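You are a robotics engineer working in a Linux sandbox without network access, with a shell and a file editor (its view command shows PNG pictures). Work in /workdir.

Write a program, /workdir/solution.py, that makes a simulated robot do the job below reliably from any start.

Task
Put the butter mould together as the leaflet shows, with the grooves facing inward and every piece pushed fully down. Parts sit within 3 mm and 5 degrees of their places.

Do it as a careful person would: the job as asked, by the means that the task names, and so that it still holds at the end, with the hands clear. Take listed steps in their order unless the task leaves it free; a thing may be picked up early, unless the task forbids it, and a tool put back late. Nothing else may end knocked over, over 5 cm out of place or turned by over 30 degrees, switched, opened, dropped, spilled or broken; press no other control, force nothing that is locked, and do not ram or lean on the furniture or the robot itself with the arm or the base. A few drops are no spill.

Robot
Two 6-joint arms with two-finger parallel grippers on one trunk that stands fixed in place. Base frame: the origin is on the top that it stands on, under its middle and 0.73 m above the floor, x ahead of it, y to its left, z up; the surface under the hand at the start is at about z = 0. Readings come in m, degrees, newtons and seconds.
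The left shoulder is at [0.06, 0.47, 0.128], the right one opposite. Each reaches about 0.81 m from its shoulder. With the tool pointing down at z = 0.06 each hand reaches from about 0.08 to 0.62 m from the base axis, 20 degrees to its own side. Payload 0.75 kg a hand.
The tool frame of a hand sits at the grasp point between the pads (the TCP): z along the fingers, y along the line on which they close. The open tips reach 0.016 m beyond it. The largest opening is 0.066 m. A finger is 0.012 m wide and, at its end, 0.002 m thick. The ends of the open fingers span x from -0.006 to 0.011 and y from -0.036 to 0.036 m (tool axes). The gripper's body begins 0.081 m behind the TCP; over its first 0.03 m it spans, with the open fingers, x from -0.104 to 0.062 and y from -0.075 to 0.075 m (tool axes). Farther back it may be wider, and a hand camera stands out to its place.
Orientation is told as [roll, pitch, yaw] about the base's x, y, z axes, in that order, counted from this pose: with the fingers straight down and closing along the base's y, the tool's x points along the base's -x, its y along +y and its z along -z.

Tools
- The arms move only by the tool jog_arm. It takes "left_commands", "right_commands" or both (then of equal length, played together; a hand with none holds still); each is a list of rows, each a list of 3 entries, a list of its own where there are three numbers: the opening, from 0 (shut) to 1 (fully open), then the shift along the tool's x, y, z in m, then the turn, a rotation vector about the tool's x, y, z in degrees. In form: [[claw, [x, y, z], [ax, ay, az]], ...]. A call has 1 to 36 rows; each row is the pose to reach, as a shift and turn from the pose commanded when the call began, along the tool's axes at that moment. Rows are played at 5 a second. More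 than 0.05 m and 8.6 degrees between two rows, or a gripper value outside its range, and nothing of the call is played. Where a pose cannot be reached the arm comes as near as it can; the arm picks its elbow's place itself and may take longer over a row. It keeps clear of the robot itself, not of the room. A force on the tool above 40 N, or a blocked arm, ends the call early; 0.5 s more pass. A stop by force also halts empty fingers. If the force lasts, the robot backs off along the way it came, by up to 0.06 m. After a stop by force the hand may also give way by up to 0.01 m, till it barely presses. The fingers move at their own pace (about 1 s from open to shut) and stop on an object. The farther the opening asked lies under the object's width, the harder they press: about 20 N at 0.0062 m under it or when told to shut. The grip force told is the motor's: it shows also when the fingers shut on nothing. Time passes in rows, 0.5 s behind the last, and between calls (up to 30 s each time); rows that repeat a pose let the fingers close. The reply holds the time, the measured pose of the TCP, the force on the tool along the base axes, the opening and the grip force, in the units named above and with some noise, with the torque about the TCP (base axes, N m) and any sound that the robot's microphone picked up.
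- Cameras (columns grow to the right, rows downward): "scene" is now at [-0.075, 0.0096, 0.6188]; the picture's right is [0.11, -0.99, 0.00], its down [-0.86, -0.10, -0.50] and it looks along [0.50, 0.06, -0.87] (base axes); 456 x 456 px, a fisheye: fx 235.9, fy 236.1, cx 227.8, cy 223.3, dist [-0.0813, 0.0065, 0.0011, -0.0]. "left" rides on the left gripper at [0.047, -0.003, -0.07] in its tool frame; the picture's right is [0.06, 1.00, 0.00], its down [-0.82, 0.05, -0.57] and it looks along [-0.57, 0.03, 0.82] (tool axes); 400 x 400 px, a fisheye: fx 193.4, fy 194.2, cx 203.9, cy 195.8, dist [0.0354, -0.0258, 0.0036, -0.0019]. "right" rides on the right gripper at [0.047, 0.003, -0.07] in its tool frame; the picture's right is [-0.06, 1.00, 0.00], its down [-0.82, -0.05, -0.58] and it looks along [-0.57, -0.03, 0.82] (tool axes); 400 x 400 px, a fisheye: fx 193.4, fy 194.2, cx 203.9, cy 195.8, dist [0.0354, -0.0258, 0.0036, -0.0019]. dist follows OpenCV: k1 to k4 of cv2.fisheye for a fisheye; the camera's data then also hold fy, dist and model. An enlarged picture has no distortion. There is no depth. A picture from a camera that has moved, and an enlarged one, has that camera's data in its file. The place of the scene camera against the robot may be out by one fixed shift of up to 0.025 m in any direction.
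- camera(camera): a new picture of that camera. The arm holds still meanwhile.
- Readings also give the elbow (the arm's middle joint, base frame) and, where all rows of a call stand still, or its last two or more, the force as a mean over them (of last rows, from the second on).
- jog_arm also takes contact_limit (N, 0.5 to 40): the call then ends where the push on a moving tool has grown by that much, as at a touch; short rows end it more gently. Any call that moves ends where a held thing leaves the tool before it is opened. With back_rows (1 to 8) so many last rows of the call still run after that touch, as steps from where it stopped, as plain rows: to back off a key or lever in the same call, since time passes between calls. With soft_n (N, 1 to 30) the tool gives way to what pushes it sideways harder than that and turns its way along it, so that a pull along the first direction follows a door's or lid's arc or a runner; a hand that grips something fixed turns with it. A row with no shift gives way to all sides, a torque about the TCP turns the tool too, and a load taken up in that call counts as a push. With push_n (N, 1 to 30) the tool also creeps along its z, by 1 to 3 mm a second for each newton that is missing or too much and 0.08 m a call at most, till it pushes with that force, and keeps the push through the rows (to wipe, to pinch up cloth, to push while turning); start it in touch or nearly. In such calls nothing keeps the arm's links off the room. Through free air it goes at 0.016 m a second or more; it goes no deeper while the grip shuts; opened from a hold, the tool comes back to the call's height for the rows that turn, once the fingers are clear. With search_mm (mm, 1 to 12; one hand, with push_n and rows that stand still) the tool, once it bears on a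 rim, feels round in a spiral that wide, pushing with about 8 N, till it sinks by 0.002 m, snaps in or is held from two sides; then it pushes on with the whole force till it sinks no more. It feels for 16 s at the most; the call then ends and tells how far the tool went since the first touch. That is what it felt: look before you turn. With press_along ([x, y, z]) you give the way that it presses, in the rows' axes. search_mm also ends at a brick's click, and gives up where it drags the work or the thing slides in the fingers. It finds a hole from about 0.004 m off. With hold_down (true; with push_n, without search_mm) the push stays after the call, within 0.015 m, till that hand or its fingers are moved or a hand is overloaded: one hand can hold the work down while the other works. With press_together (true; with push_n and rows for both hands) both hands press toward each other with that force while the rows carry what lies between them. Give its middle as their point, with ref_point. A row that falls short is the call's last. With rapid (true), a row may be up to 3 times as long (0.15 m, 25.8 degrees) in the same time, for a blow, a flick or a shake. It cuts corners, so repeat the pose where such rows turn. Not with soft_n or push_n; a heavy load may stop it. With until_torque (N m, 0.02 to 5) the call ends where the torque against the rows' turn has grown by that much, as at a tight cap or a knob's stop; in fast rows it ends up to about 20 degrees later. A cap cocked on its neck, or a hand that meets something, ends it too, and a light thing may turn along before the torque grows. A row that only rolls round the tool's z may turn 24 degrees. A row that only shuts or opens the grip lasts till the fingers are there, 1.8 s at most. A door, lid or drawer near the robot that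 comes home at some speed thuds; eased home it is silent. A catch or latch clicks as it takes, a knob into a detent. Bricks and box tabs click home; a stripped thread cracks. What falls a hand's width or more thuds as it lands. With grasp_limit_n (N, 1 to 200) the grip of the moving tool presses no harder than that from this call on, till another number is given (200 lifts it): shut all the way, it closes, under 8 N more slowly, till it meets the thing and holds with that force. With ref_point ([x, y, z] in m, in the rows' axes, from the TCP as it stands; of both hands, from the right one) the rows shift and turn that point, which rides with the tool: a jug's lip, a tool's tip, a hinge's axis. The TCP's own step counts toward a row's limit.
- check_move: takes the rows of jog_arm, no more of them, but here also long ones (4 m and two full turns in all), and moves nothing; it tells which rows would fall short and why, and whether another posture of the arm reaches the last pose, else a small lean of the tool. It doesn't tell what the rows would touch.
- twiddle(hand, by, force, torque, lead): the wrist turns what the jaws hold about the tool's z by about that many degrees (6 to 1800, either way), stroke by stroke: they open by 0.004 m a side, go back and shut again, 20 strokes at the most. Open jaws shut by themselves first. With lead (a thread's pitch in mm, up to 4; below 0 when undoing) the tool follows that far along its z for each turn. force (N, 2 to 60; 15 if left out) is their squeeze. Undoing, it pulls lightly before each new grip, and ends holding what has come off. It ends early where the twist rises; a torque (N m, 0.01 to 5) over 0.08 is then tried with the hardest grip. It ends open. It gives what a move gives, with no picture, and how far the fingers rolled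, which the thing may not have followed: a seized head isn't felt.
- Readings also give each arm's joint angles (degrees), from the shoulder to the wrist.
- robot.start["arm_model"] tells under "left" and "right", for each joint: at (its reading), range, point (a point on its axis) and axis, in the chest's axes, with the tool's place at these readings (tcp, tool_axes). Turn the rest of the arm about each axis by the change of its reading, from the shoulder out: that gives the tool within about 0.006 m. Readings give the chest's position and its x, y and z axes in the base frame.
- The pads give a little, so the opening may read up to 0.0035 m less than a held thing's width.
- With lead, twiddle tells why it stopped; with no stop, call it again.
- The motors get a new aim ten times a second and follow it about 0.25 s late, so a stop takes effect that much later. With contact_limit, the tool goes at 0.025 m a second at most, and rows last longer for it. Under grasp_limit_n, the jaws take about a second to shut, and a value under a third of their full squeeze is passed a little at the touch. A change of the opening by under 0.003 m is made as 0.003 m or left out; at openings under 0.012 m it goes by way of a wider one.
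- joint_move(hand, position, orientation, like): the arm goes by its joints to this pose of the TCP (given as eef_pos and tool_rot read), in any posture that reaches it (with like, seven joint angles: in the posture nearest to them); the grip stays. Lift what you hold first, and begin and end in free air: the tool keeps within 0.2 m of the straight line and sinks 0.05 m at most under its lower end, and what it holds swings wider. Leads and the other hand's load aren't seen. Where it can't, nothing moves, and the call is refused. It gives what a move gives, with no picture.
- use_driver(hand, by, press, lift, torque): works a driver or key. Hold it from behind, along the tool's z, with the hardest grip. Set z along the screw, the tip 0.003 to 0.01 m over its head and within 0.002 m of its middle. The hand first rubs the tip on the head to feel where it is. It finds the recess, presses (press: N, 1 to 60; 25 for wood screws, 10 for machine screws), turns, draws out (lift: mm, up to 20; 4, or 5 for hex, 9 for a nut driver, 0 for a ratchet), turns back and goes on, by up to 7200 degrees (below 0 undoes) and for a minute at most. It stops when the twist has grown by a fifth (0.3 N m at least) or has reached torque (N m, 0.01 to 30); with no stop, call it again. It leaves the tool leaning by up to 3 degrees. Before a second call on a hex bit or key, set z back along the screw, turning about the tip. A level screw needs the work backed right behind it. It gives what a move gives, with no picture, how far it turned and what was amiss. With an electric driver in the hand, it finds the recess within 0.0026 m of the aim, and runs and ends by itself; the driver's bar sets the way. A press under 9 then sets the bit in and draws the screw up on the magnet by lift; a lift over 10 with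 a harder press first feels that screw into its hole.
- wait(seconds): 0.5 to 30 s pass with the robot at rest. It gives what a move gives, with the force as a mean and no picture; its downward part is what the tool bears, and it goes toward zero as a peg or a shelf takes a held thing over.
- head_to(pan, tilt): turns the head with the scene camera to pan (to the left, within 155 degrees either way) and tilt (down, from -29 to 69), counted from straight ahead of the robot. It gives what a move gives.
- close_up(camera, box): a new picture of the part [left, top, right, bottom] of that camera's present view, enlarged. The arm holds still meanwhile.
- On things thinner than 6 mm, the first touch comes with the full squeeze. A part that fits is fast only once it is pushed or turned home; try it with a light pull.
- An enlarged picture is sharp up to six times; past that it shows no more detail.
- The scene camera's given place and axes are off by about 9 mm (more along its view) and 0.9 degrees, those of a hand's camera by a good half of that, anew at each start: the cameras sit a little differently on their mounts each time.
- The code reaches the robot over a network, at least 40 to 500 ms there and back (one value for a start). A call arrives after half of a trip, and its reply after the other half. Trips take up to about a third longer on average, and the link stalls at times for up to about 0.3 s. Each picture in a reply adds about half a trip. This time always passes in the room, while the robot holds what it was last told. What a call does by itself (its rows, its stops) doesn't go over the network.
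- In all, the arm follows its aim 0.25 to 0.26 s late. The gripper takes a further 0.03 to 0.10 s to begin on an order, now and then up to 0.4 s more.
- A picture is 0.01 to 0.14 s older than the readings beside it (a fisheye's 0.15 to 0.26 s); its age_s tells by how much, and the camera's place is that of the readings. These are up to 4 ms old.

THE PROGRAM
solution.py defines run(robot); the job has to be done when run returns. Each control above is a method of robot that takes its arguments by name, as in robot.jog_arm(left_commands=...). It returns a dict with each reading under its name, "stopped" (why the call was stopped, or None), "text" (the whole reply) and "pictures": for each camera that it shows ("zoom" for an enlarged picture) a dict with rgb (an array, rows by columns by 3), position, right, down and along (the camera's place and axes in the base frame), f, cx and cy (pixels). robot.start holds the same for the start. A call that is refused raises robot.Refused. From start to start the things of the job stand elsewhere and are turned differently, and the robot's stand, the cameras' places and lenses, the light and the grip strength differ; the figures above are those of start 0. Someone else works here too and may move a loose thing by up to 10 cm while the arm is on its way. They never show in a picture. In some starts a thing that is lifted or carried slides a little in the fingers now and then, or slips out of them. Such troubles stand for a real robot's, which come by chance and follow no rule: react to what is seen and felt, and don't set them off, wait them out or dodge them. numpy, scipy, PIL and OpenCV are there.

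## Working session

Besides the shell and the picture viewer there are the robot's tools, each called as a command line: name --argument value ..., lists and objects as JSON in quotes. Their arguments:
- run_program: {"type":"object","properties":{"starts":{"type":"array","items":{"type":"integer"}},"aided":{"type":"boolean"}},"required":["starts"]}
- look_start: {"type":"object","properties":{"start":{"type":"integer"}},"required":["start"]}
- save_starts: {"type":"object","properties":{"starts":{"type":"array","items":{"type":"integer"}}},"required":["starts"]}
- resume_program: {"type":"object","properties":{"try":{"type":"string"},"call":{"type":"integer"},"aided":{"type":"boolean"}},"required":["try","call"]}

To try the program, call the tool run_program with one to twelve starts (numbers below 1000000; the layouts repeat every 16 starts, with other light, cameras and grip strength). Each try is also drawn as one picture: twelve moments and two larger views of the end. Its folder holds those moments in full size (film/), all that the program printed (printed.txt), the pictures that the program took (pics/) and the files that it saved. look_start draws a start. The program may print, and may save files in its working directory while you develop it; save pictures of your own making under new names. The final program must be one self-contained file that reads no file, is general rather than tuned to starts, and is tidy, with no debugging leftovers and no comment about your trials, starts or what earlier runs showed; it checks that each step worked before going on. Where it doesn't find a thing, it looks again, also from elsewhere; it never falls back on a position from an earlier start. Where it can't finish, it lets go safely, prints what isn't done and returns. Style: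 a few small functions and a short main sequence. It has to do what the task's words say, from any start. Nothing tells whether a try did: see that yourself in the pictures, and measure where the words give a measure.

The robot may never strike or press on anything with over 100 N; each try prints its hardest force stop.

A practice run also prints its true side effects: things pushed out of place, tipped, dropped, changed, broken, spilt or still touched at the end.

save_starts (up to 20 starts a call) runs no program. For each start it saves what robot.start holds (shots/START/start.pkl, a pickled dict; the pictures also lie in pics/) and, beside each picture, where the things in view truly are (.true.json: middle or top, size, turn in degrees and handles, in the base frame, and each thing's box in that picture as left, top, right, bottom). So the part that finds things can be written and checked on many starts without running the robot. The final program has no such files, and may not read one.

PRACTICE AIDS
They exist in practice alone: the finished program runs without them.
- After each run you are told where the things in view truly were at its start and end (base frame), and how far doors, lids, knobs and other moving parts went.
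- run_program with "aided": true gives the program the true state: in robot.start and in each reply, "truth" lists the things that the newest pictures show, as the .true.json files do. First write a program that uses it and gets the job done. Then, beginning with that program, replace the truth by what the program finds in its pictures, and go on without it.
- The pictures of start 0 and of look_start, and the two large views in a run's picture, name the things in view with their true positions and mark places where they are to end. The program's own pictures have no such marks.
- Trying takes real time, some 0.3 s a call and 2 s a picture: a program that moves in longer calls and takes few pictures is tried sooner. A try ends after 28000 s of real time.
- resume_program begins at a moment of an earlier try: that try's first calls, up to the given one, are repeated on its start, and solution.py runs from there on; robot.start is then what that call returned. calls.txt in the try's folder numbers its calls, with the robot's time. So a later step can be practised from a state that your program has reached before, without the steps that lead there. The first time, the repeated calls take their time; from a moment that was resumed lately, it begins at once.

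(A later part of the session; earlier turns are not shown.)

```bash
cd /workdir && cat src/f_task.py
```

```text
# ---------------------------------------------------------------- handling the parts

SEAT = {LONG_BOARD: (0, 34.5, 20), END_BOARD: (60, 0, 28), YOKE: (81, 0, 46), PRESSER: (0, 0, 68)}
INSERTION = {LONG_BOARD: 14 * MM, END_BOARD: 52 * MM, YOKE: 34 * MM, PRESSER: 12 * MM}


def free_seats(bench, shape):
    """Poses in the base's frame where a part of this shape belongs and none sits yet."""
    taken = [t.local for t in bench.things if t.parent is bench.base and t.shape is shape]
    seats = [turn('z', side) @ shift(*MM * np.array(SEAT[shape])) @ turn('z', flip)
             for side in (0, np.pi) for flip in ((-np.pi / 2, np.pi / 2) if shape in (END_BOARD, YOKE) else (0,))]
    return [seat for seat in seats if all(norm((seat - other)[:2, 3]) > 20 * MM for other in taken)]


def adapted(bench, shape, seat):
    """A seat in the room, moved as far as the boards that take the part are seen to stand off their own seats."""
    if shape is LONG_BOARD:
        return bench.base.pose @ seat
    a, b = (apply(t.local @ inv(t.home), seat[:3, 3] + t.home[:3, 3] * [0, 1, 0]) for t in bench.long_boards)
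    middle, yaw = (a + b) / 2, -np.arctan((b - a)[0] / (b - a)[1])
    if shape is PRESSER:
        middle[0], yaw = np.mean([t.local[0, 3] for t in bench.end_boards]), 0
    return bench.base.pose @ nudged(seat, np.r_[middle - seat[:3, 3], 0, 0, yaw])


def offset(pose, reference):
    """The shift and turn of a pose from another, along that one's axes."""
    return step_between(np.eye(4), inv(reference) @ pose)


def misfit(part, pose):
    """How far the part's lowest corners are from where a pose has them, along that pose's axes."""
    corners = apply(pose, part.shape.corners.reshape(-1, 3))
    corners = corners[corners[:, 2] < corners[:, 2].min() + 2 * MM]
    return abs((apply(part.pose @ inv(pose), corners) - corners) @ pose[:3, :3]).max(0)


def upward(height):
    return np.array([0, 0, height, 0, 0, 0])


def forward(arm, distance):
    return np.r_[distance * arm.hand.pose[:3, 2], 0, 0, 0]


def tool_for(arm, pose):
    """The tool pose that gives the held part this pose."""
    return pose @ inv(arm.held.pose) @ arm.hand.pose


def close_in(bench, arm, part, grasp):
    """Brings the open fingers to just before a part, by sight."""
    arms = [a for a in bench.arms if a is arm or a.held is part]
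    sideways = min(2 * MM, (grasp.opening - grasp.width) / 5)
    tolerance = np.array([4 * MM, sideways, 4 * MM, 2 * DEG, 3 * DEG, 2 * DEG])
    arm.open_to(grasp.opening)
    travel(bench, arm, arm.joints(drawn_back(part.pose @ grasp.tool, grasp, 40 * MM)))
    for attempt in range(5):
        bench.look(arms, part)
        ready = drawn_back(part.pose @ grasp.tool, grasp, 8 * MM)
        print('  pick', offset(arm.hand.pose, ready) / spread(1, 1))  #D
        if (abs(offset(arm.hand.pose, ready)) < tolerance * (1 + 0.2 * attempt)).all():
            return
        arm.arrive(ready, lambda: 1.4 * abs(offset(arm.hand.pose, ready) / tolerance).max())
    raise Trouble(f'cannot get over the {part.name}')


def reach_in(bench, arm, part, grasp):
    close_in(bench, arm, part, grasp)
    arm.glide(forward(arm, -offset(arm.hand.pose, part.pose @ grasp.tool)[2]), speed=0.025, contact_limit=25)


def take(bench, arm, part, grasp):
    """Pinches a part, whether it lies somewhere or the other hand holds it."""
    reach_in(bench, arm, part, grasp)
    tool = part.pose @ grasp.tool
    for _ in range(3):
        miss = offset(arm.hand.pose, tool)[:3]
        if miss[2] < -min(8 * MM, 0.6 * grasp.depth):
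            raise Trouble(f'the fingers do not get round the {part.name}')
        if abs(miss[1]) > 0.8 * MM or abs(miss[2]) > 0.2 * grasp.depth:
            arm.glide(np.r_[tool[:3, :3] @ miss * -0.8, 0, 0, 0])
    arm.open_to(0)
    miss = offset(arm.hand.pose, tool)
    print('  closed', arm.opening, arm.reply[arm.name + '_grip_force'], miss / spread(1, 1))  #D
    if abs(arm.opening - grasp.width) > 4.5 * MM:
        raise Trouble(f'missed the {part.name}')
    arm.grip.local = shift(*FINGERTIP)
    part.put(arm.hand.pose @ inv(grasp.tool @ nudged(np.eye(4), miss * [1, 0, 1, 0, 1, 0])), arm.grip)
    arm.held, arm.grasp = part, grasp


def get_clear(bench, arm):
    """Lifts a loaded hand, or draws an empty one back, till there is room around it."""
    others = [t for t in bench.everything if t is not arm.held] + [TABLE_TOP]
    for _ in range(3):
        if clearance(arm.body()[2:] + arm.load(arm.q), others) < 12 * MM:
            arm.relax()
            if not arm.held and arm.claw == 0:
                arm.open_to(arm.opening + 14 * MM)
            arm.glide(upward(LIFT) if arm.held else forward(arm, -LIFT), speed=0.06)


def pick_up(bench, arm, part, grasp):
    try:
        take(bench, arm, part, grasp)
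    except Trouble:
        bench.failed.append(part.pose @ grasp.tool)
        if not part.parent:
            bench.lost.add(part)
        raise
    get_clear(bench, arm)
    check_grip(bench, arm)


def check_grip(bench, arm):
    part, fit = arm.held, Fit({arm.grip: GRIP_DOUBT})
    seen = fit.solve([bench.view(arm.camera, [part])], [part], bench.known, (1, 2, 2, 3, 4))
    print('  lifted', support(seen), step_between(inv(arm.grasp.tool), inv(arm.hand.pose) @ part.pose) / spread(1, 1))  #D
    if support(seen) < 0.45:
        fit.restore(fit.expected)
    return support(seen) >= 0.45


def let_go(arm):
    """Opens the fingers and draws them back off what they held."""
    arm.held = None
    arm.relax()
    arm.open_to(arm.opening + 14 * MM)
    arm.glide(forward(arm, -arm.grasp.depth - 20 * MM), speed=0.08)


def push_down(arm, pose):
    """Lowers the held part step by step till the arm presses on it."""
    aim, unsupported = (arm.held.pose - pose)[2, 3], arm.support
    for _ in range(12):
        drop = np.clip(aim + 6 * MM, 4 * MM, 12 * MM)
        arm.glide(upward(-drop), speed=0.02)
        aim -= drop
        short = (arm.held.pose - pose)[2, 3] - aim
        print('  down', offset(arm.held.pose, pose) / spread(1, 1), round(arm.support - unsupported, 1))  #D
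        if short > 15 * MM or short > 4 * MM and arm.support - unsupported > 7:
            return


def insert(bench, arm, seat):
    """Lines the held part up over its seat, pushes it down, and lets go once it is seen to be in."""
    part, above, aside = arm.held, shift(z=INSERTION[arm.held.shape] + 4 * MM), np.zeros(2)
    hover = Frame('load', above @ bench.base.pose @ seat, shape=part.shape)
    travel(bench, arm, arm.joints(tool_for(arm, shift(z=18 * MM) @ hover.pose)))
    busy = arm.body(arm.joints(tool_for(arm, hover.pose)))
    arms = bench.arms if watch(bench, bench.other(arm), hover, busy, (22, 32, 42), 0.2 * bench.setbacks) else [arm]
    arms = sorted(arms, key=lambda a: a is not arm)
    for _ in range(10):
        bench.look(arms, bench.base)
        goal = adapted(bench, part.shape, seat) @ shift(*aside)
        print('  hover', offset(part.pose, above @ goal) / spread(1, 1), 'goal', offset(goal, bench.base.pose @ seat) / spread(1, 1))  #D

        def badness():
            return (misfit(part, above @ goal) / [0.55 * MM, 0.55 * MM, 2.5 * MM]).max()
        far = badness() > 6
        if badness() > 1.2:
            arm.arrive(tool_for(arm, above @ goal), badness)
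        if far:
            continue
        push_down(arm, goal)
        bench.look(arms, bench.base)
        off = offset(part.pose, bench.base.pose @ seat)
        print('  seat', off / spread(1, 1))  #D
        if off[2] < 2.5 * MM and norm(off[:2]) < 4 * MM:
            return release(bench, arms, seat)
        aside = np.clip(aside - np.clip(0.25 * off[:2], -0.5 * MM, 0.5 * MM), -1 * MM, 1 * MM)
        arm.relax()
        arm.glide(upward((above @ goal - part.pose)[2, 3] + 8 * MM))
    raise Trouble(f'the {part.name} does not go in')


def release(bench, arms, seat):
    part = arms[0].held
    part.put(bench.base.pose @ seat, bench.base)
    let_go(arms[0])
    bench.look(arms, part, loose=part)
    off = offset(part.local, seat)
    print('  released', off / spread(1, 1))  #D
    if off[2] > 3 * MM or norm(off[:2]) > 5 * MM:
        part.put(part.pose)
        raise Trouble(f'the {part.name} did not stay down')


def set_down(bench, arm, spot):
    part, hover = arm.held, shift(z=10 * MM) @ spot
    travel(bench, arm, arm.joints(tool_for(arm, shift(z=30 * MM) @ spot)))
    check_grip(bench, arm)
    arm.arrive(tool_for(arm, hover), lambda: misfit(part, hover).max() / (3.5 * MM))
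    push_down(arm, spot)
    level = nudged(part.pose, tilt_of(part.pose))
    part.put(shift(z=-part.shape.bottom(level)) @ level)
    let_go(arm)


def put_away(bench, arm):
    """Lays the held part on the table with the side up by which it is held."""
    part, hold = arm.held, present_hold(arm)
    attitude = min((turn('x', roll * DEG) for roll in range(0, 360, 90)), key=lambda a: lean_of(a @ hold[2].tool))
    way = spare_spot(bench, part, [hold], attitude)
    if not way:
        raise Trouble(f'no room to put the {part.name} down')
    set_down(bench, arm, way.pose)


def hand_over(bench, giver):
    """Has the other hand take the held part by its top."""
    part, hold = giver.held, present_hold(giver)[2]
    way = meeting(bench, part, giver, hold)
    if not way:
        return put_away(bench, giver)
    print('MEET', way.cost, way.grasp.tool[:3, 3], lean_of(way.grasp.tool) / DEG, way.pose[:3, 3])  #D
    travel(bench, giver, giver.joints(way.pose @ hold.tool))
    take(bench, way.arm, part, way.grasp)
    let_go(giver)


def shove(bench, part, way):
    print('PLAN', part.name, way.arm.name, 'fallen tilt', 0, 'SHOVE', (way.pose - part.pose)[:3, 3])  #D
    reach_in(bench, way.arm, part, way.grasp)
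    bench.lost.add(part)
    way.arm.glide(step_between(part.pose, way.pose), contact_limit=25)


def retrieve(bench, part):
    """Gets a fallen part into a hand that holds it by its top, or first pushes it out into the open."""
    choice = list(odd_grasps(part))
    holds = list(itertools.islice(free_holds(bench, part, part.pose, choice), 50))
    needed = holds[0][0] + max(-3, 2 * bench.setbacks - 7) if holds else np.inf
    ways = [way for way in itertools.islice(shoves(bench, part, choice), 12 * int(needed > 4)) if way.cost < needed]
    if ways:
        return shove(bench, part, min(ways, key=first))
    if not holds:
        bench.lost.add(part)
        raise Trouble(f'no way to get hold of the {part.name}')
    _, arm, grasp = min(holds, key=lambda hold: hold[0] + (meeting(bench, part, *hold[1:]) or [20])[0])
    print('PLAN', part.name, arm.name, 'fallen tilt', round(lean_of(part.pose @ grasp.tool) / DEG), round(grasp.width / MM), np.array([grasp.opening, grasp.depth]) / MM, apply(grasp.tool, FINGERTIP) / MM, grasp.tool[:3, 1:3].T.ravel())  #D
    pick_up(bench, arm, part, grasp)
    hand_over(bench, arm)


# ---------------------------------------------------------------- the job

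def hunt(bench, thing, overview):
    """Searches for a lost thing with the scene camera, and then with the hands' cameras from several sides."""
    last, parent = thing.pose, thing.parent
    overview.forget(sightings([overview], bench.things, bench.known))
    guesses = bench.guesses(thing, overview, last)
    for attempt, pose in enumerate([guesses[0], guesses[0], last]):
        sight = Frame('sight', pose, shape=thing.shape)
        arms = sorted((a for a in bench.arms if not a.held), key=lambda a: norm(a.shoulder - pose[:3, 3]))
        arm = arms[attempt % len(arms)]
        arm.open_to(FULL_OPENING)
        if watch(bench, arm, sight, bench.other(arm).body(), (45, 58), 0.3 * (attempt + bench.setbacks)):
            bench.read(bench.robot.wait(seconds=1))
            view = bench.view(arm.camera, [sight], 50 if attempt < 2 else 200)
            bench.register(arm, view)
            if not bench.identify(thing, guesses, overview, arm, view):
                bench.identify(thing, bench.guesses(thing, view, last), overview, arm, view)
            park(bench, arm)
        if thing not in bench.lost:
            for seat in free_seats(bench, thing.shape) if thing in bench.parts else []:
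                if thing.shape.apart(thing.pose, bench.base.pose @ seat) < 4 * MM:
                    thing.put(bench.base.pose @ seat, bench.base)
            return
    thing.put(last, parent)


def notice_drop(bench, arm):
    part = arm.held
    if part and arm.opening < arm.grasp.width - 4.5 * MM:
        part.put(shift(z=-part.shape.bottom(part.pose)) @ part.pose)
        bench.lost.add(part)
        arm.held = None


def take_stock(bench):
    """Gets the hands out of the way and brings up to date where everything is."""
    bench.read(bench.robot.wait(seconds=1))
    for step in (notice_drop, get_clear, park):
        for arm in sorted(bench.arms, key=lambda a: a.held is not None):
            step(bench, arm)
    overview = bench.survey()
    for thing in sorted(bench.everything[1:], key=lambda t: t.parent is not None):
        if thing in bench.lost and thing.parent:
            bench.check(thing, overview)
        if thing in bench.lost:
            hunt(bench, thing, overview)
    if bench.base in bench.lost:
        raise Trouble('cannot find the base')
    if not bench.setbacks and bench.lost.isdisjoint(bench.parts):
        bench.earlier = overview


def calibrate_hand(bench, arm):
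    """Shows a hand its own fingers over the base, and the base itself."""
    middle = bench.base.pose[:3, 3] + [0, 0, 0.03]
    bearing = np.arctan2(*(middle - arm.shoulder)[1::-1])
    arm.open_to(30 * MM)
    for swerve in (0, 20, -20, 40, -40):
        travel(bench, arm, viewpoint(arm, middle, bearing + swerve * DEG, 45 * DEG, 0.22, above=0))
        bench.read(bench.robot.wait(seconds=1))
        if bench.calibrate(arm):
            arm.open_to(FULL_OPENING)
            bench.look([arm], bench.base)
            return park(bench, arm)
    raise Trouble(f'the {arm.name} camera does not show the fingers')


def calibrate(bench):
    """Calibrates both hands, and takes the error that they share out of the scene camera's place."""
    for arm in bench.arms:
        calibrate_hand(bench, arm)
    shared = -np.mean([arm.bias[6:] for arm in bench.arms], 0) * [1, 1, 0]
    for frame in [bench.scene] + [t for t in bench.everything if not t.parent]:
        frame.local = shift(*shared) @ frame.local
    for arm in bench.arms:
        arm.bias[6:] += shared


def undone(bench):
    return [part for part in bench.parts if part.parent is not bench.base or part in bench.lost]


def in_the_way(bench):
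    """The seated parts that have to come out again because an earlier one has left its seat."""
    rank = list(SEAT).index
    return [t for t in bench.parts if t not in undone(bench) and rank(t.shape) > rank(undone(bench)[0].shape)]


def next_carry(bench, part, holds):
    if part.parent is bench.base:
        return spare_spot(bench, part, holds[:12], np.eye(4))
    seats = [bench.base.pose @ seat for seat in free_seats(bench, part.shape)]
    return plan(bench, part, holds, seats, INSERTION[part.shape] + 22 * MM)


def deliver(bench, way):
    if way.arm.held.shape.bottom(way.pose) > 10 * MM:
        insert(bench, way.arm, inv(bench.base.pose) @ way.pose)
    else:
        set_down(bench, way.arm, way.pose)


def fetch(bench, part):
    way = next_carry(bench, part, list(free_holds(bench, part, part.pose, grasps(part.shape))))
    if not way:
        return retrieve(bench, part)
    print('PLAN', part.name, way.arm.name, round(way.cost, 2), 'tilt', round(lean_of(way.grasp.tool) / DEG), way.pose[:3, 3])  #D
    pick_up(bench, way.arm, part, way.grasp)
    deliver(bench, way)


def carry_on(bench, arm):
    """Goes on with a part that a hand holds already, or lays it down if it is held badly or not due."""
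    part = arm.held
    if not check_grip(bench, arm) or in_the_way(bench) or part.shape is not undone(bench)[0].shape:
        put_away(bench, arm)
        bench.lost.add(part)
    elif way := next_carry(bench, part, [present_hold(arm)]):
        print('PLAN', part.name, way.arm.name, round(way.cost, 2), 'tilt', round(lean_of(way.grasp.tool) / DEG), way.pose[:3, 3])  #D
        deliver(bench, way)
    else:
        hand_over(bench, arm)


def advance(bench):
    """Takes the job one carry further. Tells whether there was anything left to do."""
    if not undone(bench):
        return False
    alike = [part for part in undone(bench) if part.shape is undone(bench)[0].shape]
    due, holders = alike[0 if bench.setbacks < 5 else -1], [arm for arm in bench.arms if arm.held]
    if holders:
        carry_on(bench, holders[0])
    elif due in bench.lost:
        raise Trouble(f'cannot find the {due.name}')
    else:
        fetch(bench, [due, *in_the_way(bench)][-1])
    return True


def persist(bench, step):
    """Takes stock and does a step, and does both again as long as there is hope."""
    for bench.setbacks in range(8):
        try:
            take_stock(bench)
            return step(bench)
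        except Trouble as trouble:
            print('Setback:', trouble)
    raise Trouble('too many setbacks')


def give_up(bench):
    """Lays down whatever is held and moves the hands clear, as far as that goes."""
    for step in (notice_drop, get_clear, put_away, park):
        for arm in bench.arms:
            try:
                if arm.held or step is not put_away:
                    step(bench, arm)
            except Trouble as trouble:
                print('While giving up:', trouble)


def run(robot):
    bench = Bench(robot)
    robot.head_to(pan=0, tilt=60)
    robot.wait(seconds=0.5)
    bench.scene.local = camera_pose(robot.camera(camera='scene')['pictures']['scene'])
    try:
        persist(bench, calibrate)
        if all(persist(bench, advance) for _ in range(50)):
            raise Trouble('no end to the carrying')
    except Trouble as trouble:
        print('Giving up:', trouble)
        give_up(bench)
    left = ', '.join(part.name for part in undone(bench))
    print(f'Not in place: {left}.' if left else 'The mould is put together.')
```

```bash
cd /workdir && cat src/d_bench.py && sed -n 40,160p src/z_debug.py
```

```text
# ---------------------------------------------------------------- the bench and what is seen of it

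WIDTHS = (0.5, 1, 1, 1.5, 1.5, 2.5)
GRIP_DOUBT = np.array([3 * MM, 0.6 * MM, 4 * MM, 2 * DEG, 4 * DEG, 1 * DEG])


def attitudes(shape):
    pitches = (0, 12, 24) if shape is LONG_BOARD else (0, 20, 45, 70, 90)
    return [turn('y', pitch * DEG) @ turn('x', roll * DEG)
            for pitch in pitches for roll in np.arange(0, 360 if pitch < 90 else 1, 22.5)]


def camera_pose(picture):
    pose = shift(*picture['position'])
    pose[:3, :3] = Rotation.from_matrix(np.c_[picture['right'], picture['down'], picture['along']]).as_matrix()
    return pose


class Bench:
    """The robot, the things on the table, and the looks that keep their poses up to date."""

    def __init__(self, robot):
        self.robot = robot
        self.arms = [Arm(robot, 'left'), Arm(robot, 'right')]
        self.scene, self.levelled, self.earlier = Frame('scene'), False, None
        self.leaflet, self.base = Frame('leaflet', shape=LEAFLET), Frame('base', shape=BASE)
        self.rack, self.presser = Frame('rack', shape=RACK), Frame('presser', shape=PRESSER)
        self.long_boards = [Frame('long board', shift(0, y, 0.006), self.rack, LONG_BOARD) for y in (-0.06, 0)]
        self.end_boards = [Frame('end board', shift(x, 0.06, 0.006), self.rack, END_BOARD) for x in (-0.06, 0.06)]
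        self.yokes = [Frame('yoke', shape=YOKE) for _ in SIDES]
        self.parts = self.long_boards + self.end_boards + self.yokes + [self.presser]
        self.everything = [self.leaflet, self.base, self.rack, *self.parts[::-1]]
        self.lost, self.setbacks, self.failed = {t for t in self.everything if not t.parent}, 0, []
        self.pole = Frame('pole', shape=POLE)
        self.feet = [Frame('foot', shift(*arm.shoulder[:2]), shape=ARM_FOOT) for arm in self.arms]
        self.fixtures = [self.pole] + self.feet

    def other(self, arm):
        return self.arms[arm is self.arms[0]]

    def group(self, thing):
        """The thing and what is known to stand on it."""
        return [t for t in self.everything if t is thing or thing in t.chain and t not in self.lost]

    @property
    def known(self):
        return [t for t in self.everything if self.lost.isdisjoint(t.chain)]

    @property
    def things(self):
        """What is known to be on the table, or on something there."""
        return [t for t in self.known if all(t is not arm.held for arm in self.arms)]

    def read(self, reply):
        for arm in self.arms:
            arm.read(reply)

    def enlarge(self, camera, points, margin=12):
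        """An enlarged picture of the part of a camera's view that holds these points."""
        lens = self.robot.start['pictures'][camera.name]
        local = apply(inv(camera.pose), points)
        radial = norm(local[:, :2], axis=1) + 1e-9
        angle = np.minimum(np.arctan2(radial, local[:, 2]), 0.95)
        offsets = local[:, :2] * (lens['f'] * (angle + lens['dist'][0] * angle ** 3) / radial)[:, None]
        limit = (0.85 if camera is self.scene else 0.72) * lens['f']
        box = np.clip([offsets.min(0) - margin, offsets.max(0) + margin],
                      [[-limit], [30 - limit]], [[limit - 30], [limit]])
        box = np.clip(box + [lens['cx'], lens['cy']], 0, len(lens['rgb']) - 1)
        return self.robot.close_up(camera=camera.name, box=[int(v) for v in box.ravel()])['pictures']['zoom']

    def view(self, camera, things, margin=25):
        points = np.vstack([apply(t.pose, t.shape.points) for t in things])
        picture = self.enlarge(camera, points, 10 if camera is self.scene else margin)
        robot = [self.pole] + [piece for arm in self.arms for piece in arm.body()]
        return View(camera, picture['rgb'], picture['f'], (picture['cx'], picture['cy']), robot)

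    def overview(self):
        tiles = [np.array([(x, y, 0) for x in xs for y in np.linspace(middle - 0.19, middle + 0.19, 3)])
                 for middle in (0, -0.38, 0.38) for xs in ((0.31, 0.7), (-0.04, 0.29))]
        robot = self.fixtures + [piece for arm in self.arms for piece in arm.body(arm.q)]
        return View(self.scene, *mosaic([self.enlarge(self.scene, points) for points in tiles]), robot)

    def check(self, thing, view):
        """Follows a loose thing in a view, and counts a thing as lost if the view does not show it in its place."""
        thing.local = before = thing.home if thing.parent else thing.local
        sigma = spread(0.7, 2.5) if thing.parent else spread(4, 2, flat=True)
        self.lost.discard(thing)
        seen = Fit({thing: sigma}).solve([view], self.group(thing), self.known, (0.3, 1, 3))
        if belied(seen) or thing.parent and thing.shape.apart(before, thing.local) > 6 * MM:
            self.lost.add(thing)
        if thing in self.lost or thing.parent:
            thing.local = before

    def unexplained(self, view, mask):
        covered = np.zeros(mask.shape, np.uint8)
        for solid in self.known + view.robot:
            for corners in solid.shape.corners:
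                silhouette(view, apply(solid.pose, corners), covered)
        return cv2.morphologyEx(np.uint8(mask & (covered == 0)), cv2.MORPH_OPEN, np.ones((3, 3)))

    def find(self, thing, view, mask):
        """Searches the whole table for a thing that stands upright, together with what stands on it."""
        group, last, found = self.group(thing), thing.pose, []
        sigma = spread(4, 2.5, flat=True) + [0, 0, 0 if self.levelled else 12 * MM, 0, 0, 0]
        self.lost.add(thing)
        thing.put(np.eye(4))
        for pose in [last] + candidates(view, group, self.unexplained(view, mask), table_spots(view, 6 * MM), 6):
            thing.put(pose)
            quality = support(Fit({thing: sigma}).solve([view], group, self.known + group))
            if quality > 0.45 and clearance([thing], self.things + self.fixtures) > -12 * MM:
                found.append((quality + 0.04 * (pose is last), thing.pose))
        thing.put(max(found, key=first, default=(0, last))[1])
        if found:
            self.lost.remove(thing)

    def settle(self, thing, eye):
        """Slides a thing along a line of sight to the lowest place where it is not inside another."""
        pose, shape = thing.pose, thing.shape
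        level = moved_about(pose, shape.middle, tilt_of(pose))
        if shape.apart(level, pose) < 2.5 * MM:
            pose = level
        ray = eye - apply(pose, shape.middle)
        for height in np.arange(0, 0.12, 1 * MM) - shape.bottom(pose):
            thing.put(shift(*ray * height / ray[2]) @ pose)
            if all(clearance([Frame('probe', shift(z=z) @ thing.pose, shape=shape)], self.things) > -1.8 * MM
                   for z in (0, 3 * MM)):
                return

    def weigh(self, thing, pose, views, hands):
        """Fits a lost thing from a guess and lets it settle. Gives (evidence, pose, least support)."""
        group = self.group(thing)
        solids = self.known + group
        thing.put(pose)
        rough = Fit({thing: spread(6, 6), **hands})
        rough.solve(views, group, solids)
        self.settle(thing, views[0].camera.pose[:3, 3])
        seen = Fit({thing: spread(1.5, 1.5, thing.lies_flat), **hands}).solve(views, group, solids)
        shown = [support(own) for view in views if (own := [s for s in seen if s.view is view]) or view is views[-1]]
        outcome = evidence(seen), thing.pose, min(shown)
        rough.restore(rough.expected)
        return outcome

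    def guesses(self, thing, view, last):
        """The likeliest poses of a lost thing in one view; a part may lie in any attitude."""
        mask, spots, back = colour_masks(view)[0], table_spots(view, 6 * MM), inv(self.leaflet.pose)
        poses = [last @ turn('x', lean * DEG) for lean in (0, -18, 18)]
        if self.leaflet in self.known:
            spots = spots[~LEAFLET.hides(apply(back, view.camera.pose[:3, 3]), apply(back, spots), 0)]
        if view.camera is self.scene and self.earlier and self.setbacks < 4:
            mask &= changes(view, self.earlier)
        for attitude in attitudes(thing.shape) if thing in self.parts else [np.eye(4)]:
            thing.put(thing.shape.resting(attitude))
            poses += candidates(view, self.group(thing), mask, spots, 3)
        weighed = [self.weigh(thing, pose, [view], {}) for pose in poses]
        weighed.sort(key=lambda w: -w[0] * (2 if norm((w[1] - last)[:3, 3]) < 15 * MM else 1))
        ranked = [pose for _, pose, _ in weighed]
        return [a for i, a in enumerate(ranked) if all(thing.shape.apart(a, b) > 2 * MM for b in ranked[:i])][:5]

    def identify(self, thing, guesses, overview, arm, view):
        """Takes a lost thing as found if a hand's view bears out one of the guesses, or one turned over."""
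        middle = thing.shape.middle
        flips = [np.eye(4)] + [shift(*middle) @ turn(axis, np.pi) @ shift(*-middle) for axis in 'xyz']
        weighed = [self.weigh(thing, pose @ flip, [overview, view], {arm.hand: arm.doubt() / 2})
                   for pose in guesses for flip in flips]
        merit, pose, shown = max(weighed, key=first)
        thing.put(pose @ flips[1] if thing.shape is END_BOARD and pose[2, 2] < 0 else pose)
        if shown > 0.7 and merit > 0.36 * len(thing.shape.points):
            self.lost.remove(thing)
        return thing not in self.lost

    def register(self, arm, view):
        """Fits a hand to the known things in its view, and sets their edges aside."""
        free = {t: spread(1.5, 0.7, flat=True) for t in self.things if not t.parent}
        view.forget(Fit({arm.hand: arm.doubt(), **free}).solve([view], self.things, self.known, (0.5, 1, 1)))

    def level(self, view):
        """Corrects the scene camera so that the things found stand on the table."""
        standing = [t for t in self.things if not t.parent]
        for thing in standing:
            ray = thing.pose[:3, 3] - self.scene.pose[:3, 3]
            thing.local = shift(*(-ray * thing.pose[2, 3] / ray[2])) @ thing.local
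        for _ in range(2):
            seen = sightings([view], [t for t in self.things if t is not self.leaflet], self.known)
            free = {self.scene: spread(12, 0.8), **{t: spread(20, 3, flat=True) for t in standing}}
            Fit(free).refine(seen, (6, 5, 4, 3, 2))
            for thing in standing:
                Fit({thing: spread(4, 1.5, flat=True)}).solve([view], self.group(thing), self.known)
        self.levelled = True

    def survey(self):
        """Checks every thing in the scene camera, and finds anew those that were moved across the table."""
        view = self.overview()
        wood, paper = colour_masks(view)
        for thing in self.things:
            if not thing.parent:
                self.check(thing, view)
        for thing in self.everything:
            if (thing in self.lost or self.setbacks) and not (thing.parent or self.levelled and thing in self.parts):
                self.find(thing, view, paper if thing is self.leaflet else wood)
        if not self.levelled:
            self.level(view)
        for thing in self.things:
            if thing.parent:
                self.check(thing, view)
        return view

    def calibrate(self, arm):
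        """Finds how a hand's camera sits on its mount, from the outlines of the half-open fingers."""
        fingers = gripper(arm.hand, arm.opening, finger_marks())[1:]
        view = self.view(arm.camera, fingers)
        view.robot = []
        sigma = np.r_[MM * np.array([3.5, 3.5, 6]), [0.4 * DEG] * 3]
        seen = Fit({arm.camera: sigma}).solve([view], fingers, [], (1, 1, 1.5, 1.5, 2, 2))
        return len(seen) == 2 and min(support([s]) for s in seen) > 0.75

    def look(self, arms, target, loose=None):
        """Fits the hands, and what they hold, to the target and what stands together with it."""
        self.read(self.robot.wait(seconds=1))
        root, scene = target.chain[-1], self.scene.local
        standing = self.group(root)
        loads = [arm.held for arm in arms if arm.held]
        views = [self.view(camera, standing + loads) for camera in [self.scene] + [arm.camera for arm in arms]]
        for thing in standing:
            thing.local = thing.home if thing.parent else thing.local
        free = {t: spread(0.6, 0.4, flat=True) for t in standing}
        free.update({root: spread(2.5, 1.5, standing[0].lies_flat), self.scene: spread(1.2, 0.12)})
        free.update({arm.hand: arm.doubt() for arm in arms})
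        free.update({arm.grip: GRIP_DOUBT for arm in arms if arm.held})
        if loose:
            free[loose] = spread(2, 2)
        fit = Fit(free)
        for view in views:
            seen = fit.solve([view], standing, self.known, WIDTHS)
        if loads:
            seen = fit.solve(views, loads, self.known, WIDTHS)
        wanted = loads or [target]
        if not self.bears_out(seen, wanted):
            fit.restore(fit.expected)
            raise Trouble(f'the {wanted[0].name} is not where it was expected')
        self.scene.local = scene
        for arm in arms:
            if support([s for s in seen if s.view.camera is arm.camera]) > 0.55:
                arm.learn()

    def bears_out(self, seen, wanted):
        """Whether the hands' cameras show the wanted things as fitted, and the scene camera does not object."""
        by_hands = [s for s in seen if s.view.camera is not self.scene]
        return (min(support(by_hands), support([s for s in by_hands if s.thing in wanted])) > 0.55
                and not belied([s for s in seen if s not in by_hands]))
    for a, (d, h) in zip(b.arms, s['arms']): vars(a).update(d); a.held = get(h); a.grasp = a.grasp and Grasp(*(a.grasp if len(a.grasp) == 5 else a.grasp[:2] + (a.grasp[1] + .018,) + a.grasp[2:]))
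def overlay(view, seen, size=500):
    scale = size / view.size[0]
    im = cv2.resize((255 * (np.clip(view.image, 0, 255) / 255) ** 0.75).astype(np.uint8), None, fx=scale, fy=scale, interpolation=cv2.INTER_CUBIC)
    for s in seen:
        if s.view is not view: continue
        _, _, off, noise = s.errors(3)
        for q, o, n in zip(s.now()[1], off, noise):
            cv2.circle(im, tuple(np.round(((q + .5) * scale - .5) * 16).astype(int)), 12, (0, 255, 0) if abs(o) < 2 * n else (255, 0, 255), -1, cv2.LINE_AA, 4)
    return im
def describe(seen):
    views = list(dict.fromkeys(s.view for s in seen))
    return ' | '.join(v.camera.name + ' ' + ' '.join('%s %d/%.2f' % (s.thing.name[0], len(s.local), support([s])) for s in seen if s.view is v) for v in views)
SNAPS = {}
_look, _run, _survey, _solve, _overview = Bench.look, run, Bench.survey, Fit.solve, Bench.overview
_now = {}
def solve(self, *args):
    seen = _solve(self, *args)
    _now['fit'] = self, self.poses()
    return seen
def report(n):
    if 'fit' in _now:
        self, poses = _now.pop('fit'); seen = self.seen; kept = self.poses(); self.restore(poses)
        views = list(dict.fromkeys(s.view for s in seen))
        if views: Image.fromarray(np.hstack([overlay(v, seen) for v in views])).save(f'look_{n:03d}.jpg', quality=85)
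        m = abs(self.moved()).reshape(-1, 6).max(1)
        print(f'    look {n}:', describe(seen), ' moved', ' '.join('%s %.1f' % (f.name, x) for f, x in zip(self.frames, m) if x > 2))
        self.restore(kept)
def look(self, arms, target, loose=None):
    n = len(self.robot.log) - 1; F = frames_of(self)
    SNAPS['look', n] = (snapshot(self), [self.arms.index(a) for a in arms], F.index(target), loose is not None)
    try: return _look(self, arms, target, loose)
    finally: report(n)
def overview(self):
    _now['view'] = _overview(self); return _now['view']
def survey(self):
    n = len(self.robot.log) - 1; SNAPS['survey', n] = snapshot(self); before = {t: t.pose for t in self.everything}
    _survey(self); v = _now['view']; seen = sightings([v], self.things, self.known)
    Image.fromarray(overlay(v, seen, 1300)).save(f'survey_{n:03d}.jpg', quality=85)
    print(f'    survey {n}:', describe(seen), 'lost', [t.name for t in self.lost],
          [(t.name, step_between(before[t], t.pose) / spread(1, 1)) for t in self.things if (not t.parent) and 2.5 * MM < norm((before[t] - t.pose)[:3, 3]) and n > 12])
    return v
_take_stock, _identify, _guesses, _hunt, _check_grip, _travel, _get_clear = take_stock, Bench.identify, Bench.guesses, hunt, check_grip, travel, get_clear
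def take_stock(bench):
    n = len(bench.robot.log) - 1; SNAPS['stock', n] = snapshot(bench); print('stock', n); save(bench.robot); return _take_stock(bench)
def euler(pose): return Rotation.from_matrix(pose[:3, :3]).as_euler('xyz', degrees=True).round()
def hunt(bench, thing, overview):
    n = len(bench.robot.log) - 1; SNAPS['hunt', n] = (snapshot(bench), bench.everything.index(thing)); print('HUNT', n, thing.name); _hunt(bench, thing, overview)
def guesses(self, thing, view, last):
    t = time.process_time(); g = _guesses(self, thing, view, last)
    print('    guesses', view.camera.name, '%.0f s' % (time.process_time() - t), *[(p[:3, 3] / MM).round().tolist() + euler(p).tolist() for p in g[:2]]); return g
def identify(self, thing, guesses, overview, arm, view):
    n = len(self.robot.log) - 1; r = _identify(self, thing, guesses, overview, arm, view)
    group = self.group(thing); hand = Fit({arm.hand: arm.doubt() / 2}); solids = self.known + group
    seen = hand.solve([overview, view], group, solids); pixels = overview.project(apply(thing.pose, thing.shape.middle))[0].round().astype(int)
    big = np.pad(overlay(overview, seen, 2 * overview.size[0]), ((250, 250), (250, 250), (0, 0)))
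    x, y = np.clip(2 * pixels, 0, 2 * overview.size - 1)
    Image.fromarray(np.hstack([big[y:y + 500, x:x + 500], cv2.resize(overlay(view, seen), (500, 500))])).save(f'hunt_{n:03d}.jpg', quality=85)
    print('IDENT', n, r, (thing.pose[:3, 3] / MM).round(), euler(thing.pose), 'bottom %.1f' % (thing.shape.bottom(thing.pose) / MM), describe(seen), 'merit %.2f' % (evidence(seen) / len(thing.shape.points)))
    hand.restore(hand.expected); return r
DROP = 0.3
_dice = {}
def drop(bench, arm):
    rng = _dice['rng']; side = rng.normal(size=3) * 0.012 * rng.integers(0, 3); side = inv(arm.hand.pose)[:3, :3] @ (side * [1, 1, 0])
    rows = [[min(1.0, arm.opening / FULL_OPENING + 0.3), listed(side * k), [0, 0, 0]] for k in (0.7, 1.4, 2, 2, 2)]
    bench.robot.jog_arm(**{arm.name + '_commands': rows}); arm.read(bench.robot.jog_arm(**{arm.name + '_commands': [[0, [0, 0, 0], [0, 0, 0]]]})); arm.aim = None
    _dice['left'] -= 1; raise Trouble('DROPPED on purpose at %s' % (arm.hand.pose[:3, 3] / MM).round())
def travel(bench, arm, goal):
    rng = _dice['rng']
    if arm.held and _dice['left'] > 0 and rng.random() < DROP and arm.held not in _dice['had']:
        _dice['had'].append(arm.held); stops = route(bench, arm, goal); share = rng.choice([0, 0.1, 0.25, 0.4, 0.6]) * len(stops)
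        for q in stops[:int(share)]: _travel(bench, arm, q)
        q = arm.q + (share % 1) * (stops[int(share)] - arm.q); arm.swing((arm.q + q) / 2); arm.swing(q); drop(bench, arm)
    _travel(bench, arm, goal)
Bench.look, Bench.survey, Fit.solve, Bench.overview, Bench.identify, Bench.guesses = look, survey, solve, overview, identify, guesses
def save(rb): pickle.dump(rb.log, open('log.pkl', 'wb')); pickle.dump(SNAPS, open('snaps.pkl', 'wb'))
def gather(rb):
    import os
    _now.clear(); f = open('stream.pkl', 'rb')
    while f.peek(1): n, entry = pickle.load(f); rb.log[n] = entry
    os.remove('stream.pkl')
def run(robot):
    rb = Rec(robot, RESUME[1] if RESUME else 0); t = time.time(); c = time.process_time()
    _dice.update(rng=np.random.default_rng(int(robot.start['pictures']['scene']['rgb'].sum()) if not RESUME else 1), left=7, had=[])
    try:
        if RESUME:
            rb.start = pickle.load(open(f'/workdir/runs/{RESUME[0]}/log.pkl', 'rb'))[0][2]; rb.log[0] = ('start', {}, rb.start, 0)
            bench = Bench(rb); restore(bench, pickle.load(open(f'/workdir/runs/{RESUME[0]}/snaps.pkl', 'rb'))['stock', RESUME[1]])
            for _ in range(RESUME[2]):
                if not persist(bench, advance): break
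            print('UNDONE', [p.name for p in undone(bench)])
        else:
            _run(rb)
    except Exception:
        print('Traceback', traceback.format_exc())
    finally:
        print('real %.0f s, cpu %.0f s, calls %d' % (time.time() - t, time.process_time() - c, len(rb.log)), 'MB %.0f' % (resource.getrusage(0).ru_maxrss / 1e3)); gather(rb); save(rb)
SHOVE = False
_retrieve, _shoved = retrieve, []
def retrieve(bench, part):
    if SHOVE and part not in _shoved:
        _shoved.append(part); ways = list(itertools.islice(shoves(bench, part, list(odd_grasps(part))), 12))
        if ways: return shove(bench, part, min(ways, key=first))
    _retrieve(bench, part)
MOVE = 0
_advance = advance
def advance(bench):
    rng = _dice['rng']
    if undone(bench) and not bench.setbacks and rng.random() < MOVE and not any(a.held for a in bench.arms):
        part = undone(bench)[0]; thing = part.chain[-1] if rng.random() < 0.65 else bench.base
        others = [t for t in bench.things if thing not in t.chain] + bench.fixtures; old = thing.local
        for _ in range(200):
            a, r = rng.uniform(0, 2 * np.pi), rng.choice([0.012, 0.025, 0.04, 0.06, 0.09])
            thing.local = nudged(old, np.array([r * np.cos(a), r * np.sin(a), 0, 0, 0, rng.choice([0, 0, 8, -15]) * DEG]))
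            if clearance(bench.group(thing), others) > 0.01: break
        else: thing.local = old
        print('TROUBLE (belief of %s moved by %s)' % (thing.name, (step_between(old, thing.local) / spread(1, 1))[[0, 1, 5]].round())); bench.earlier = None
    return _advance(bench)
```

```bash
cd /workdir && cat src/e_plan.py
```

```text
# ---------------------------------------------------------------- planning grasps and carries

Grasp = namedtuple('Grasp', 'tool width opening depth cost')
Way = namedtuple('Way', 'cost arm grasp pose')
# For a pinch from the top: height of the fingertips, width there, and how far off the middle it may be, in mm.
PINCHES = {LONG_BOARD: (34, 14, 36), END_BOARD: (32, 10, 20), YOKE: (37.6, 18, 28), PRESSER: (33, 26, 0)}
LIFT = 40 * MM
TABLE_TOP = Frame('table', shape=TABLE)


def encloses(shape, tool, width):
    """Whether nearly shut fingers have a part between them without touching it, even if they are a little off."""
    hands = [piece for s in SIDES for piece in gripper(Frame('hand', tool @ shift(5 * MM * s)), width)]
    return clearance(hands, [Frame('part', shape=shape)]) > 0


@lru_cache(None)
def grasps(shape):
    """Ways to pinch a part from its top, in its own frame."""
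    height, width, aside = MM * np.array(PINCHES[shape])
    spins, found = range(0, 360, 30 if shape is PRESSER else 180), []
    for along, spin, tilt in itertools.product({0, -aside, aside}, spins, DEG * np.arange(-60, 61, 10)):
        tool = shift(along, 0, height) @ turn('z', spin * DEG) @ turn('y', tilt) @ FINGERS_DOWN @ shift(*-FINGERTIP)
        depth = (shape.high[2] - height) / np.cos(tilt) + 5 * MM * abs(np.tan(tilt))
        if encloses(shape, tool, width + 12 * MM):
            found.append(Grasp(tool, width, width + 18 * MM, depth, 2.0 * bool(along)))
    return found


def odd_grasps(part):
    """Random ways to pinch any two opposite faces of a part as it lies."""
    shape, down, way_in = part.shape, -part.pose[2, :3], np.arange(0, 0.09, 1 * MM)
    for _ in range(6000):
        (low, high), axis = RANDOM.choice(shape.corners)[[0, -1]], RANDOM.integers(3)
        across, width = np.eye(3)[axis] * RANDOM.choice(SIDES), (high - low)[axis]
        tip = (low + high) / 2 + RANDOM.uniform(-1, 1, 3) * (1 - abs(across)) * ((high - low) / 2 - 3 * MM).clip(0)
        tool = shift(*tip)
        tool[:3, :3] = Rotation.align_vectors([across, down], [(0, 1, 0), (0, 0, 1)], [np.inf, 1])[0].as_matrix()
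        tool = tool @ turn('y', RANDOM.uniform(-40, 40) * DEG)
        depth = way_in[shape.distance(tip - np.outer(way_in, tool[:3, 2])) < 2 * MM].max()
        opening = min(width + RANDOM.uniform(8, 18) * MM, FULL_OPENING)
        lever = norm(np.cross(tip - shape.points.mean(0), across))
        if opening - width > 5 * MM and depth > 8 * MM:
            cost = (lever / (33 * MM)) ** 2 + 10 * MM / (opening - width) + (12 * MM / depth) ** 2
            yield Grasp(tool @ shift(*-FINGERTIP), width, opening, depth, cost)


def lean_of(tool):
    """The angle between the fingers and straight down."""
    return np.arccos(np.clip(-tool[2, 2], -1, 1))


def drawn_back(tool, grasp, gap):
    return tool @ shift(z=-grasp.depth - gap)


def stations(arm, pose, grasp, rise):
    """Joint readings for holding a part at a pose, for holding it above, and for coming off it."""
    tool = pose @ grasp.tool
    return np.array([arm.joints(p) for p in (tool, shift(z=rise) @ tool, drawn_back(tool, grasp, 30 * MM))])


def reach_cost(arm, pose, grasp, rise):
    """How awkward it is for an arm to take or leave a part at a pose."""
    lean = lean_of(pose @ grasp.tool)
    if lean > 65 * DEG:
        return np.inf
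    q = stations(arm, pose, grasp, rise)
    if not within_reach(q) or q[:, 2].min() < 18 * DEG or abs(q - q[0]).max() > 50 * DEG:
        return np.inf
    return ((lean / (30 * DEG)) ** 2 + (25 * DEG / q[:, 2].min()) ** 2
            + max(0, abs(q[0, 5]) / DEG - 155) / 5 + max(0, 25 - abs(q[0, 4]) / DEG) / 5)


def clear_of_feet(bench, arm, q, opening):
    """Whether the robot, which goes by its readings, lets a gripper come this near to the foot of an arm."""
    palm, *fingers = gripper(Frame('hand', link_poses(arm.shoulder, q)[2]), opening)
    return clearance([palm], bench.feet) > 15 * MM and clearance(fingers, bench.feet) > 27 * MM


def fits(bench, arm, part, pose, grasp, rise):
    """Whether the arm can take or leave a part at a pose without touching anything else."""
    others = [t for t in bench.things if t is not part] + bench.fixtures + [TABLE_TOP]
    places = stations(arm, pose, grasp, rise)
    bodies = (arm.body(q, grasp.opening - 4 * MM) for q in places)
    return clear_of_feet(bench, arm, places[0], grasp.opening) and all(
        clearance(body[:3], others) > 10 * MM and clearance(body[3:], others) > 0.5 * MM for body in bodies)


def holds_at(bench, pose, choice):
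    """(cost, arm, grasp) for each grasp that an arm reaches. Grasps like those that failed cost more."""
    def penalty(grasp):
        return 2 * sum(norm(step_between(pose @ grasp.tool, tool) / spread(15, 20)) < 1 for tool in bench.failed)
    rated = [(reach_cost(arm, pose, grasp, LIFT) / 2 + grasp.cost + penalty(grasp), arm, grasp)
             for arm in bench.arms for grasp in choice]
    return sorted((hold for hold in rated if hold[0] < np.inf), key=first)


def free_holds(bench, part, pose, choice):
    return ((cost, arm, grasp) for cost, arm, grasp in holds_at(bench, pose, choice)
            if encloses(part.shape, grasp.tool, grasp.opening) and fits(bench, arm, part, pose, grasp, LIFT))


def present_hold(arm):
    return 0, arm, arm.grasp._replace(tool=inv(arm.held.pose) @ arm.hand.pose)


def best_carry(bench, part, holds, targets, rise):
    ways = [Way(cost + reach_cost(arm, pose, grasp, rise), arm, grasp, pose)
            for cost, arm, grasp in holds for pose in targets]
    return next((way for way in sorted(ways, key=first)[:20]
                 if way.cost < np.inf and fits(bench, way.arm, part, way.pose, way.grasp, rise)), None)


def relays(bench, part, holds, attitude):
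    """Ways to set a part down on free spots of the table."""
    others = [t for t in bench.things if t is not part] + bench.fixtures
    for x, y, yaw in RANDOM.uniform([0.1, -0.3, -np.pi], [0.5, 0.3, np.pi], (1000 if holds else 0, 3)):
        spot = shift(x, y) @ turn('z', yaw) @ part.shape.resting(attitude)
        way = clearance([Frame('spot', spot, shape=part.shape)], others) > 20 * MM and best_carry(
            bench, part, holds, [spot], LIFT)
        if way:
            yield way


def spare_spot(bench, part, holds, attitude):
    return min(itertools.islice(relays(bench, part, holds, attitude), 10), key=first, default=None)


def plan(bench, part, holds, seats, rise):
    """The next carry for a part: to one of its seats, or to a spot from where a seat is in easier reach."""
    direct = best_carry(bench, part, holds, seats, rise)
    if direct and direct.cost < 4:
        return direct
    options = [(direct.cost - 2, direct)] if direct else []
    central = [grasp for grasp in grasps(part.shape) if not grasp.cost]
    for way in itertools.islice(relays(bench, part, holds[:12], np.eye(4)), 25):
        onward = best_carry(bench, part, holds_at(bench, way.pose, central), seats, rise)
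        if onward and fits(bench, onward.arm, part, way.pose, onward.grasp, LIFT):
            options.append((way.cost + onward.cost, way))
    return min(options, key=first, default=(0, None))[1]


def meeting(bench, part, giver, hold):
    """The way for the other hand to take a part by its top, somewhere in the air, from the hand that holds it."""
    taker, side, ways = bench.other(giver), np.sign(giver.shoulder[1]), []
    for grasp in grasps(part.shape):
        fingers, tilt = [hold.tool[:3, 2], grasp.tool[:3, 2]], lean_of(grasp.tool) / DEG
        if tilt < 45 and -0.6 < np.dot(*fingers) < 0.6 and clearance(
                *(gripper(Frame('hand', g.tool), g.opening) for g in (hold, grasp))) > 6 * MM:
            between = shift(0.3, 0, 0.24)
            between[:3, :3] = Rotation.align_vectors([(0, -side, -1), (0, side, -1)], fingers)[0].as_matrix()
            for pose in (nudged(between, step) for step in RANDOM.normal(size=(8, 6)) * spread(40, 15)):
                cost = reach_cost(giver, pose, hold, 0) + reach_cost(taker, pose, grasp, 0)
                ways.append(Way(cost + 2 * grasp.cost + (tilt / 20) ** 2, taker, grasp, pose))
    obstacles = [t for t in bench.things if t is not part] + bench.fixtures + [TABLE_TOP]
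    for way in sorted((way for way in ways if way.cost < np.inf), key=first)[:30]:
        giving, taking = (arm.body(arm.joints(way.pose @ g.tool)) for arm, g in ((giver, hold), (taker, way.grasp)))
        if (clearance(giving + taking + [Frame('load', way.pose, shape=part.shape)], obstacles) > 30 * MM
                and min(clearance(giving[:2], taking), clearance(giving, taking[:2])) > 30 * MM):
            return way
    return None


def shoves(bench, part, choice):
    """Random ways for the fingertips to push a part sideways, rated by how well it can be pinched afterwards."""
    others = [t for t in bench.things if t is not part] + bench.fixtures
    middle, corners = apply(part.pose, part.shape.middle), apply(part.pose, part.shape.corners)
    least = min(clearance([part], others), 0) - 2 * MM
    for heading, length, tilt in RANDOM.uniform([-np.pi, 0.04, -30 * DEG], [np.pi, 0.16, 30 * DEG], (4000, 3)):
        onward = turn('z', heading)[:3, 0]
        poses = [shift(*onward * along) @ part.pose for along in np.linspace(0, length, 8)]
        tip = middle + onward * (((corners - middle) @ onward).min() - 12 * MM)
        tool = shift(*tip[:2], corners[..., 2].min() + 4 * MM) @ turn('z', heading + RANDOM.choice([0, np.pi]))
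        grasp = Grasp(inv(part.pose) @ tool @ turn('y', tilt) @ FINGERS_DOWN @ shift(*-FINGERTIP), 0, 14 * MM, 0.03, 0)
        arm = bench.arms[RANDOM.integers(2)]
        cost = max(reach_cost(arm, pose, grasp, 0) for pose in poses) / 2 + 15 * length
        if cost < 5 and all(clearance([Frame('part', pose, shape=part.shape)], others) > least
                            and fits(bench, arm, part, pose, grasp, 0) for pose in poses):
            yield Way(cost + next(free_holds(bench, part, poses[-1], choice), [30])[0], arm, grasp, poses[-1])


# ---------------------------------------------------------------- moving about

LEVERS = np.array([5, 5, 3, 2, 2.5, 1.2])


def waypoints(arm, goal):
    """Joint readings above both ends of a move, and some at random in between."""
    ends, lift = (arm.q, goal), np.array([0, -1, 0, 0, 1, 0]) * DEG
    stops = [arm.joints(shift(z=z) @ arm.tool_at(q)) for q in ends for z in (0.03, 0.07, 0.12, 0.18)]
    stops += [q + k * lift for q in ends for k in (6, 14, 22)]
    for _ in range(50):
        detour = RANDOM.uniform([-25, -40, -25, 0, 0, -50], [25, 0, 35, 0, 0, 50]) * DEG
        detour[4] = -detour[1] - detour[2]
        stops.append(arm.q + RANDOM.uniform(-0.2, 1.2, 6).clip(0, 1) * (goal - arm.q) + detour)
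    return [q for q in stops if within_reach(q)]


def route(bench, arm, goal):
    """The shortest chain of waypoints to a goal that keeps clear of everything."""
    other = bench.other(arm)
    obstacles = bench.things + bench.fixtures + [TABLE_TOP] + other.body() + other.load(other.q)

    def room(q):
        return clearance(arm.body(q)[1:] + arm.load(q), obstacles)
    stops = np.array([arm.q, goal] + [q for q in waypoints(arm, goal) if room(q) > 24 * MM])
    ends = np.r_[room(arm.q), room(goal), np.ones(len(stops) - 2)]
    needed = np.minimum(np.minimum.outer(ends, ends) - 2 * MM, 22 * MM)
    lengths = norm((stops[:, None] - stops) * LEVERS, axis=2)
    costs = 0.3 + lengths * (1 + (22 * MM - needed) / (10 * MM))

    @lru_cache(None)
    def blocked(a, b):
        along = RANDOM.permutation(np.linspace(stops[a], stops[b], 3 + int(lengths[a, b] / 0.15)))
        return any(room(q) < needed[a, b] for q in along)
    while (onward := dijkstra(costs, indices=1, return_predecessors=True)[1])[0] > 0:
        path = [0]
        while path[-1] != 1:
            path.append(onward[path[-1]])
        leg = next((leg for leg in zip(path, path[1:]) if blocked(*leg)), None)
        if not leg:
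            return stops[path[1:]]
        costs[leg] = costs[leg[::-1]] = np.inf
    raise Trouble(f'no free way for the {arm.name} arm')


def travel(bench, arm, goal):
    for stop in route(bench, arm, goal):
        for q in np.linspace(arm.q, stop, 2 + int(abs(stop - arm.q).max() / (50 * DEG)))[1:]:
            arm.swing(q)


def park(bench, arm):
    aside = arm.joints(shift(0.3, np.sign(arm.shoulder[1]) * 0.5, 0.24) @ FINGERS_DOWN)
    if abs(arm.q - aside).max() > 6 * DEG:
        travel(bench, arm, aside)


def viewpoint(arm, point, bearing, elevation, distance, above=20 * DEG):
    """Joint readings that put a point in the hand's picture, by an angle beyond its fingertips."""
    tool = turn('z', bearing) @ turn('y', elevation - 55 * DEG - above) @ FINGERS_DOWN
    ray = np.array([np.cos(bearing) * np.cos(elevation), np.sin(bearing) * np.cos(elevation), -np.sin(elevation)])
    tool[:3, 3] = point - distance * ray - apply(tool, arm.camera.local[:3, 3])
    return arm.joints(tool)


def watch(bench, arm, sight, busy, elevations, variety):
    """Brings an arm to where it sees a thing best, past the pieces of the busy arm. Tells whether it could."""
    middle, points = (apply(sight.pose, a) for a in (sight.shape.middle, sight.shape.outline))
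    screens = [(t.shape, inv(t.pose)) for t in bench.things + [bench.pole] + busy]
    options = []
    for bearing, elevation, distance in itertools.product(range(0, 360, 15), elevations, (0.23, 0.3, 0.38)):
        q = viewpoint(arm, middle, bearing * DEG, elevation * DEG, distance)
        if within_reach(q) and q[2] > 20 * DEG and abs(q[4]) > 12 * DEG and abs(q[3]) < 80 * DEG:
            eye = (arm.tool_at(q) @ arm.camera.local)[:3, 3]
            slant = abs(np.sin(bearing * DEG - np.arctan2(sight.pose[1, 0], sight.pose[0, 0])))
            hidden = np.any([shape.hides(apply(back, eye), apply(back, points), 0) for shape, back in screens], 0)
            merit = (0.5 + min(slant, 0.8)) * np.cos(elevation * DEG) / distance ** 0.7 * (1 - hidden.mean()) ** 2
            options.append((merit * RANDOM.uniform(1, 1 + variety), q))
    obstacles = bench.things + bench.fixtures + [TABLE_TOP, sight] + busy
    free = (q for _, q in sorted(options, key=first, reverse=True) if clearance(arm.body(q), obstacles) > 28 * MM)
    for q in itertools.islice(free, 3):
        try:
            travel(bench, arm, q)
            return True
        except Trouble as trouble:
            print('Trying another viewpoint:', trouble)
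    return False
```

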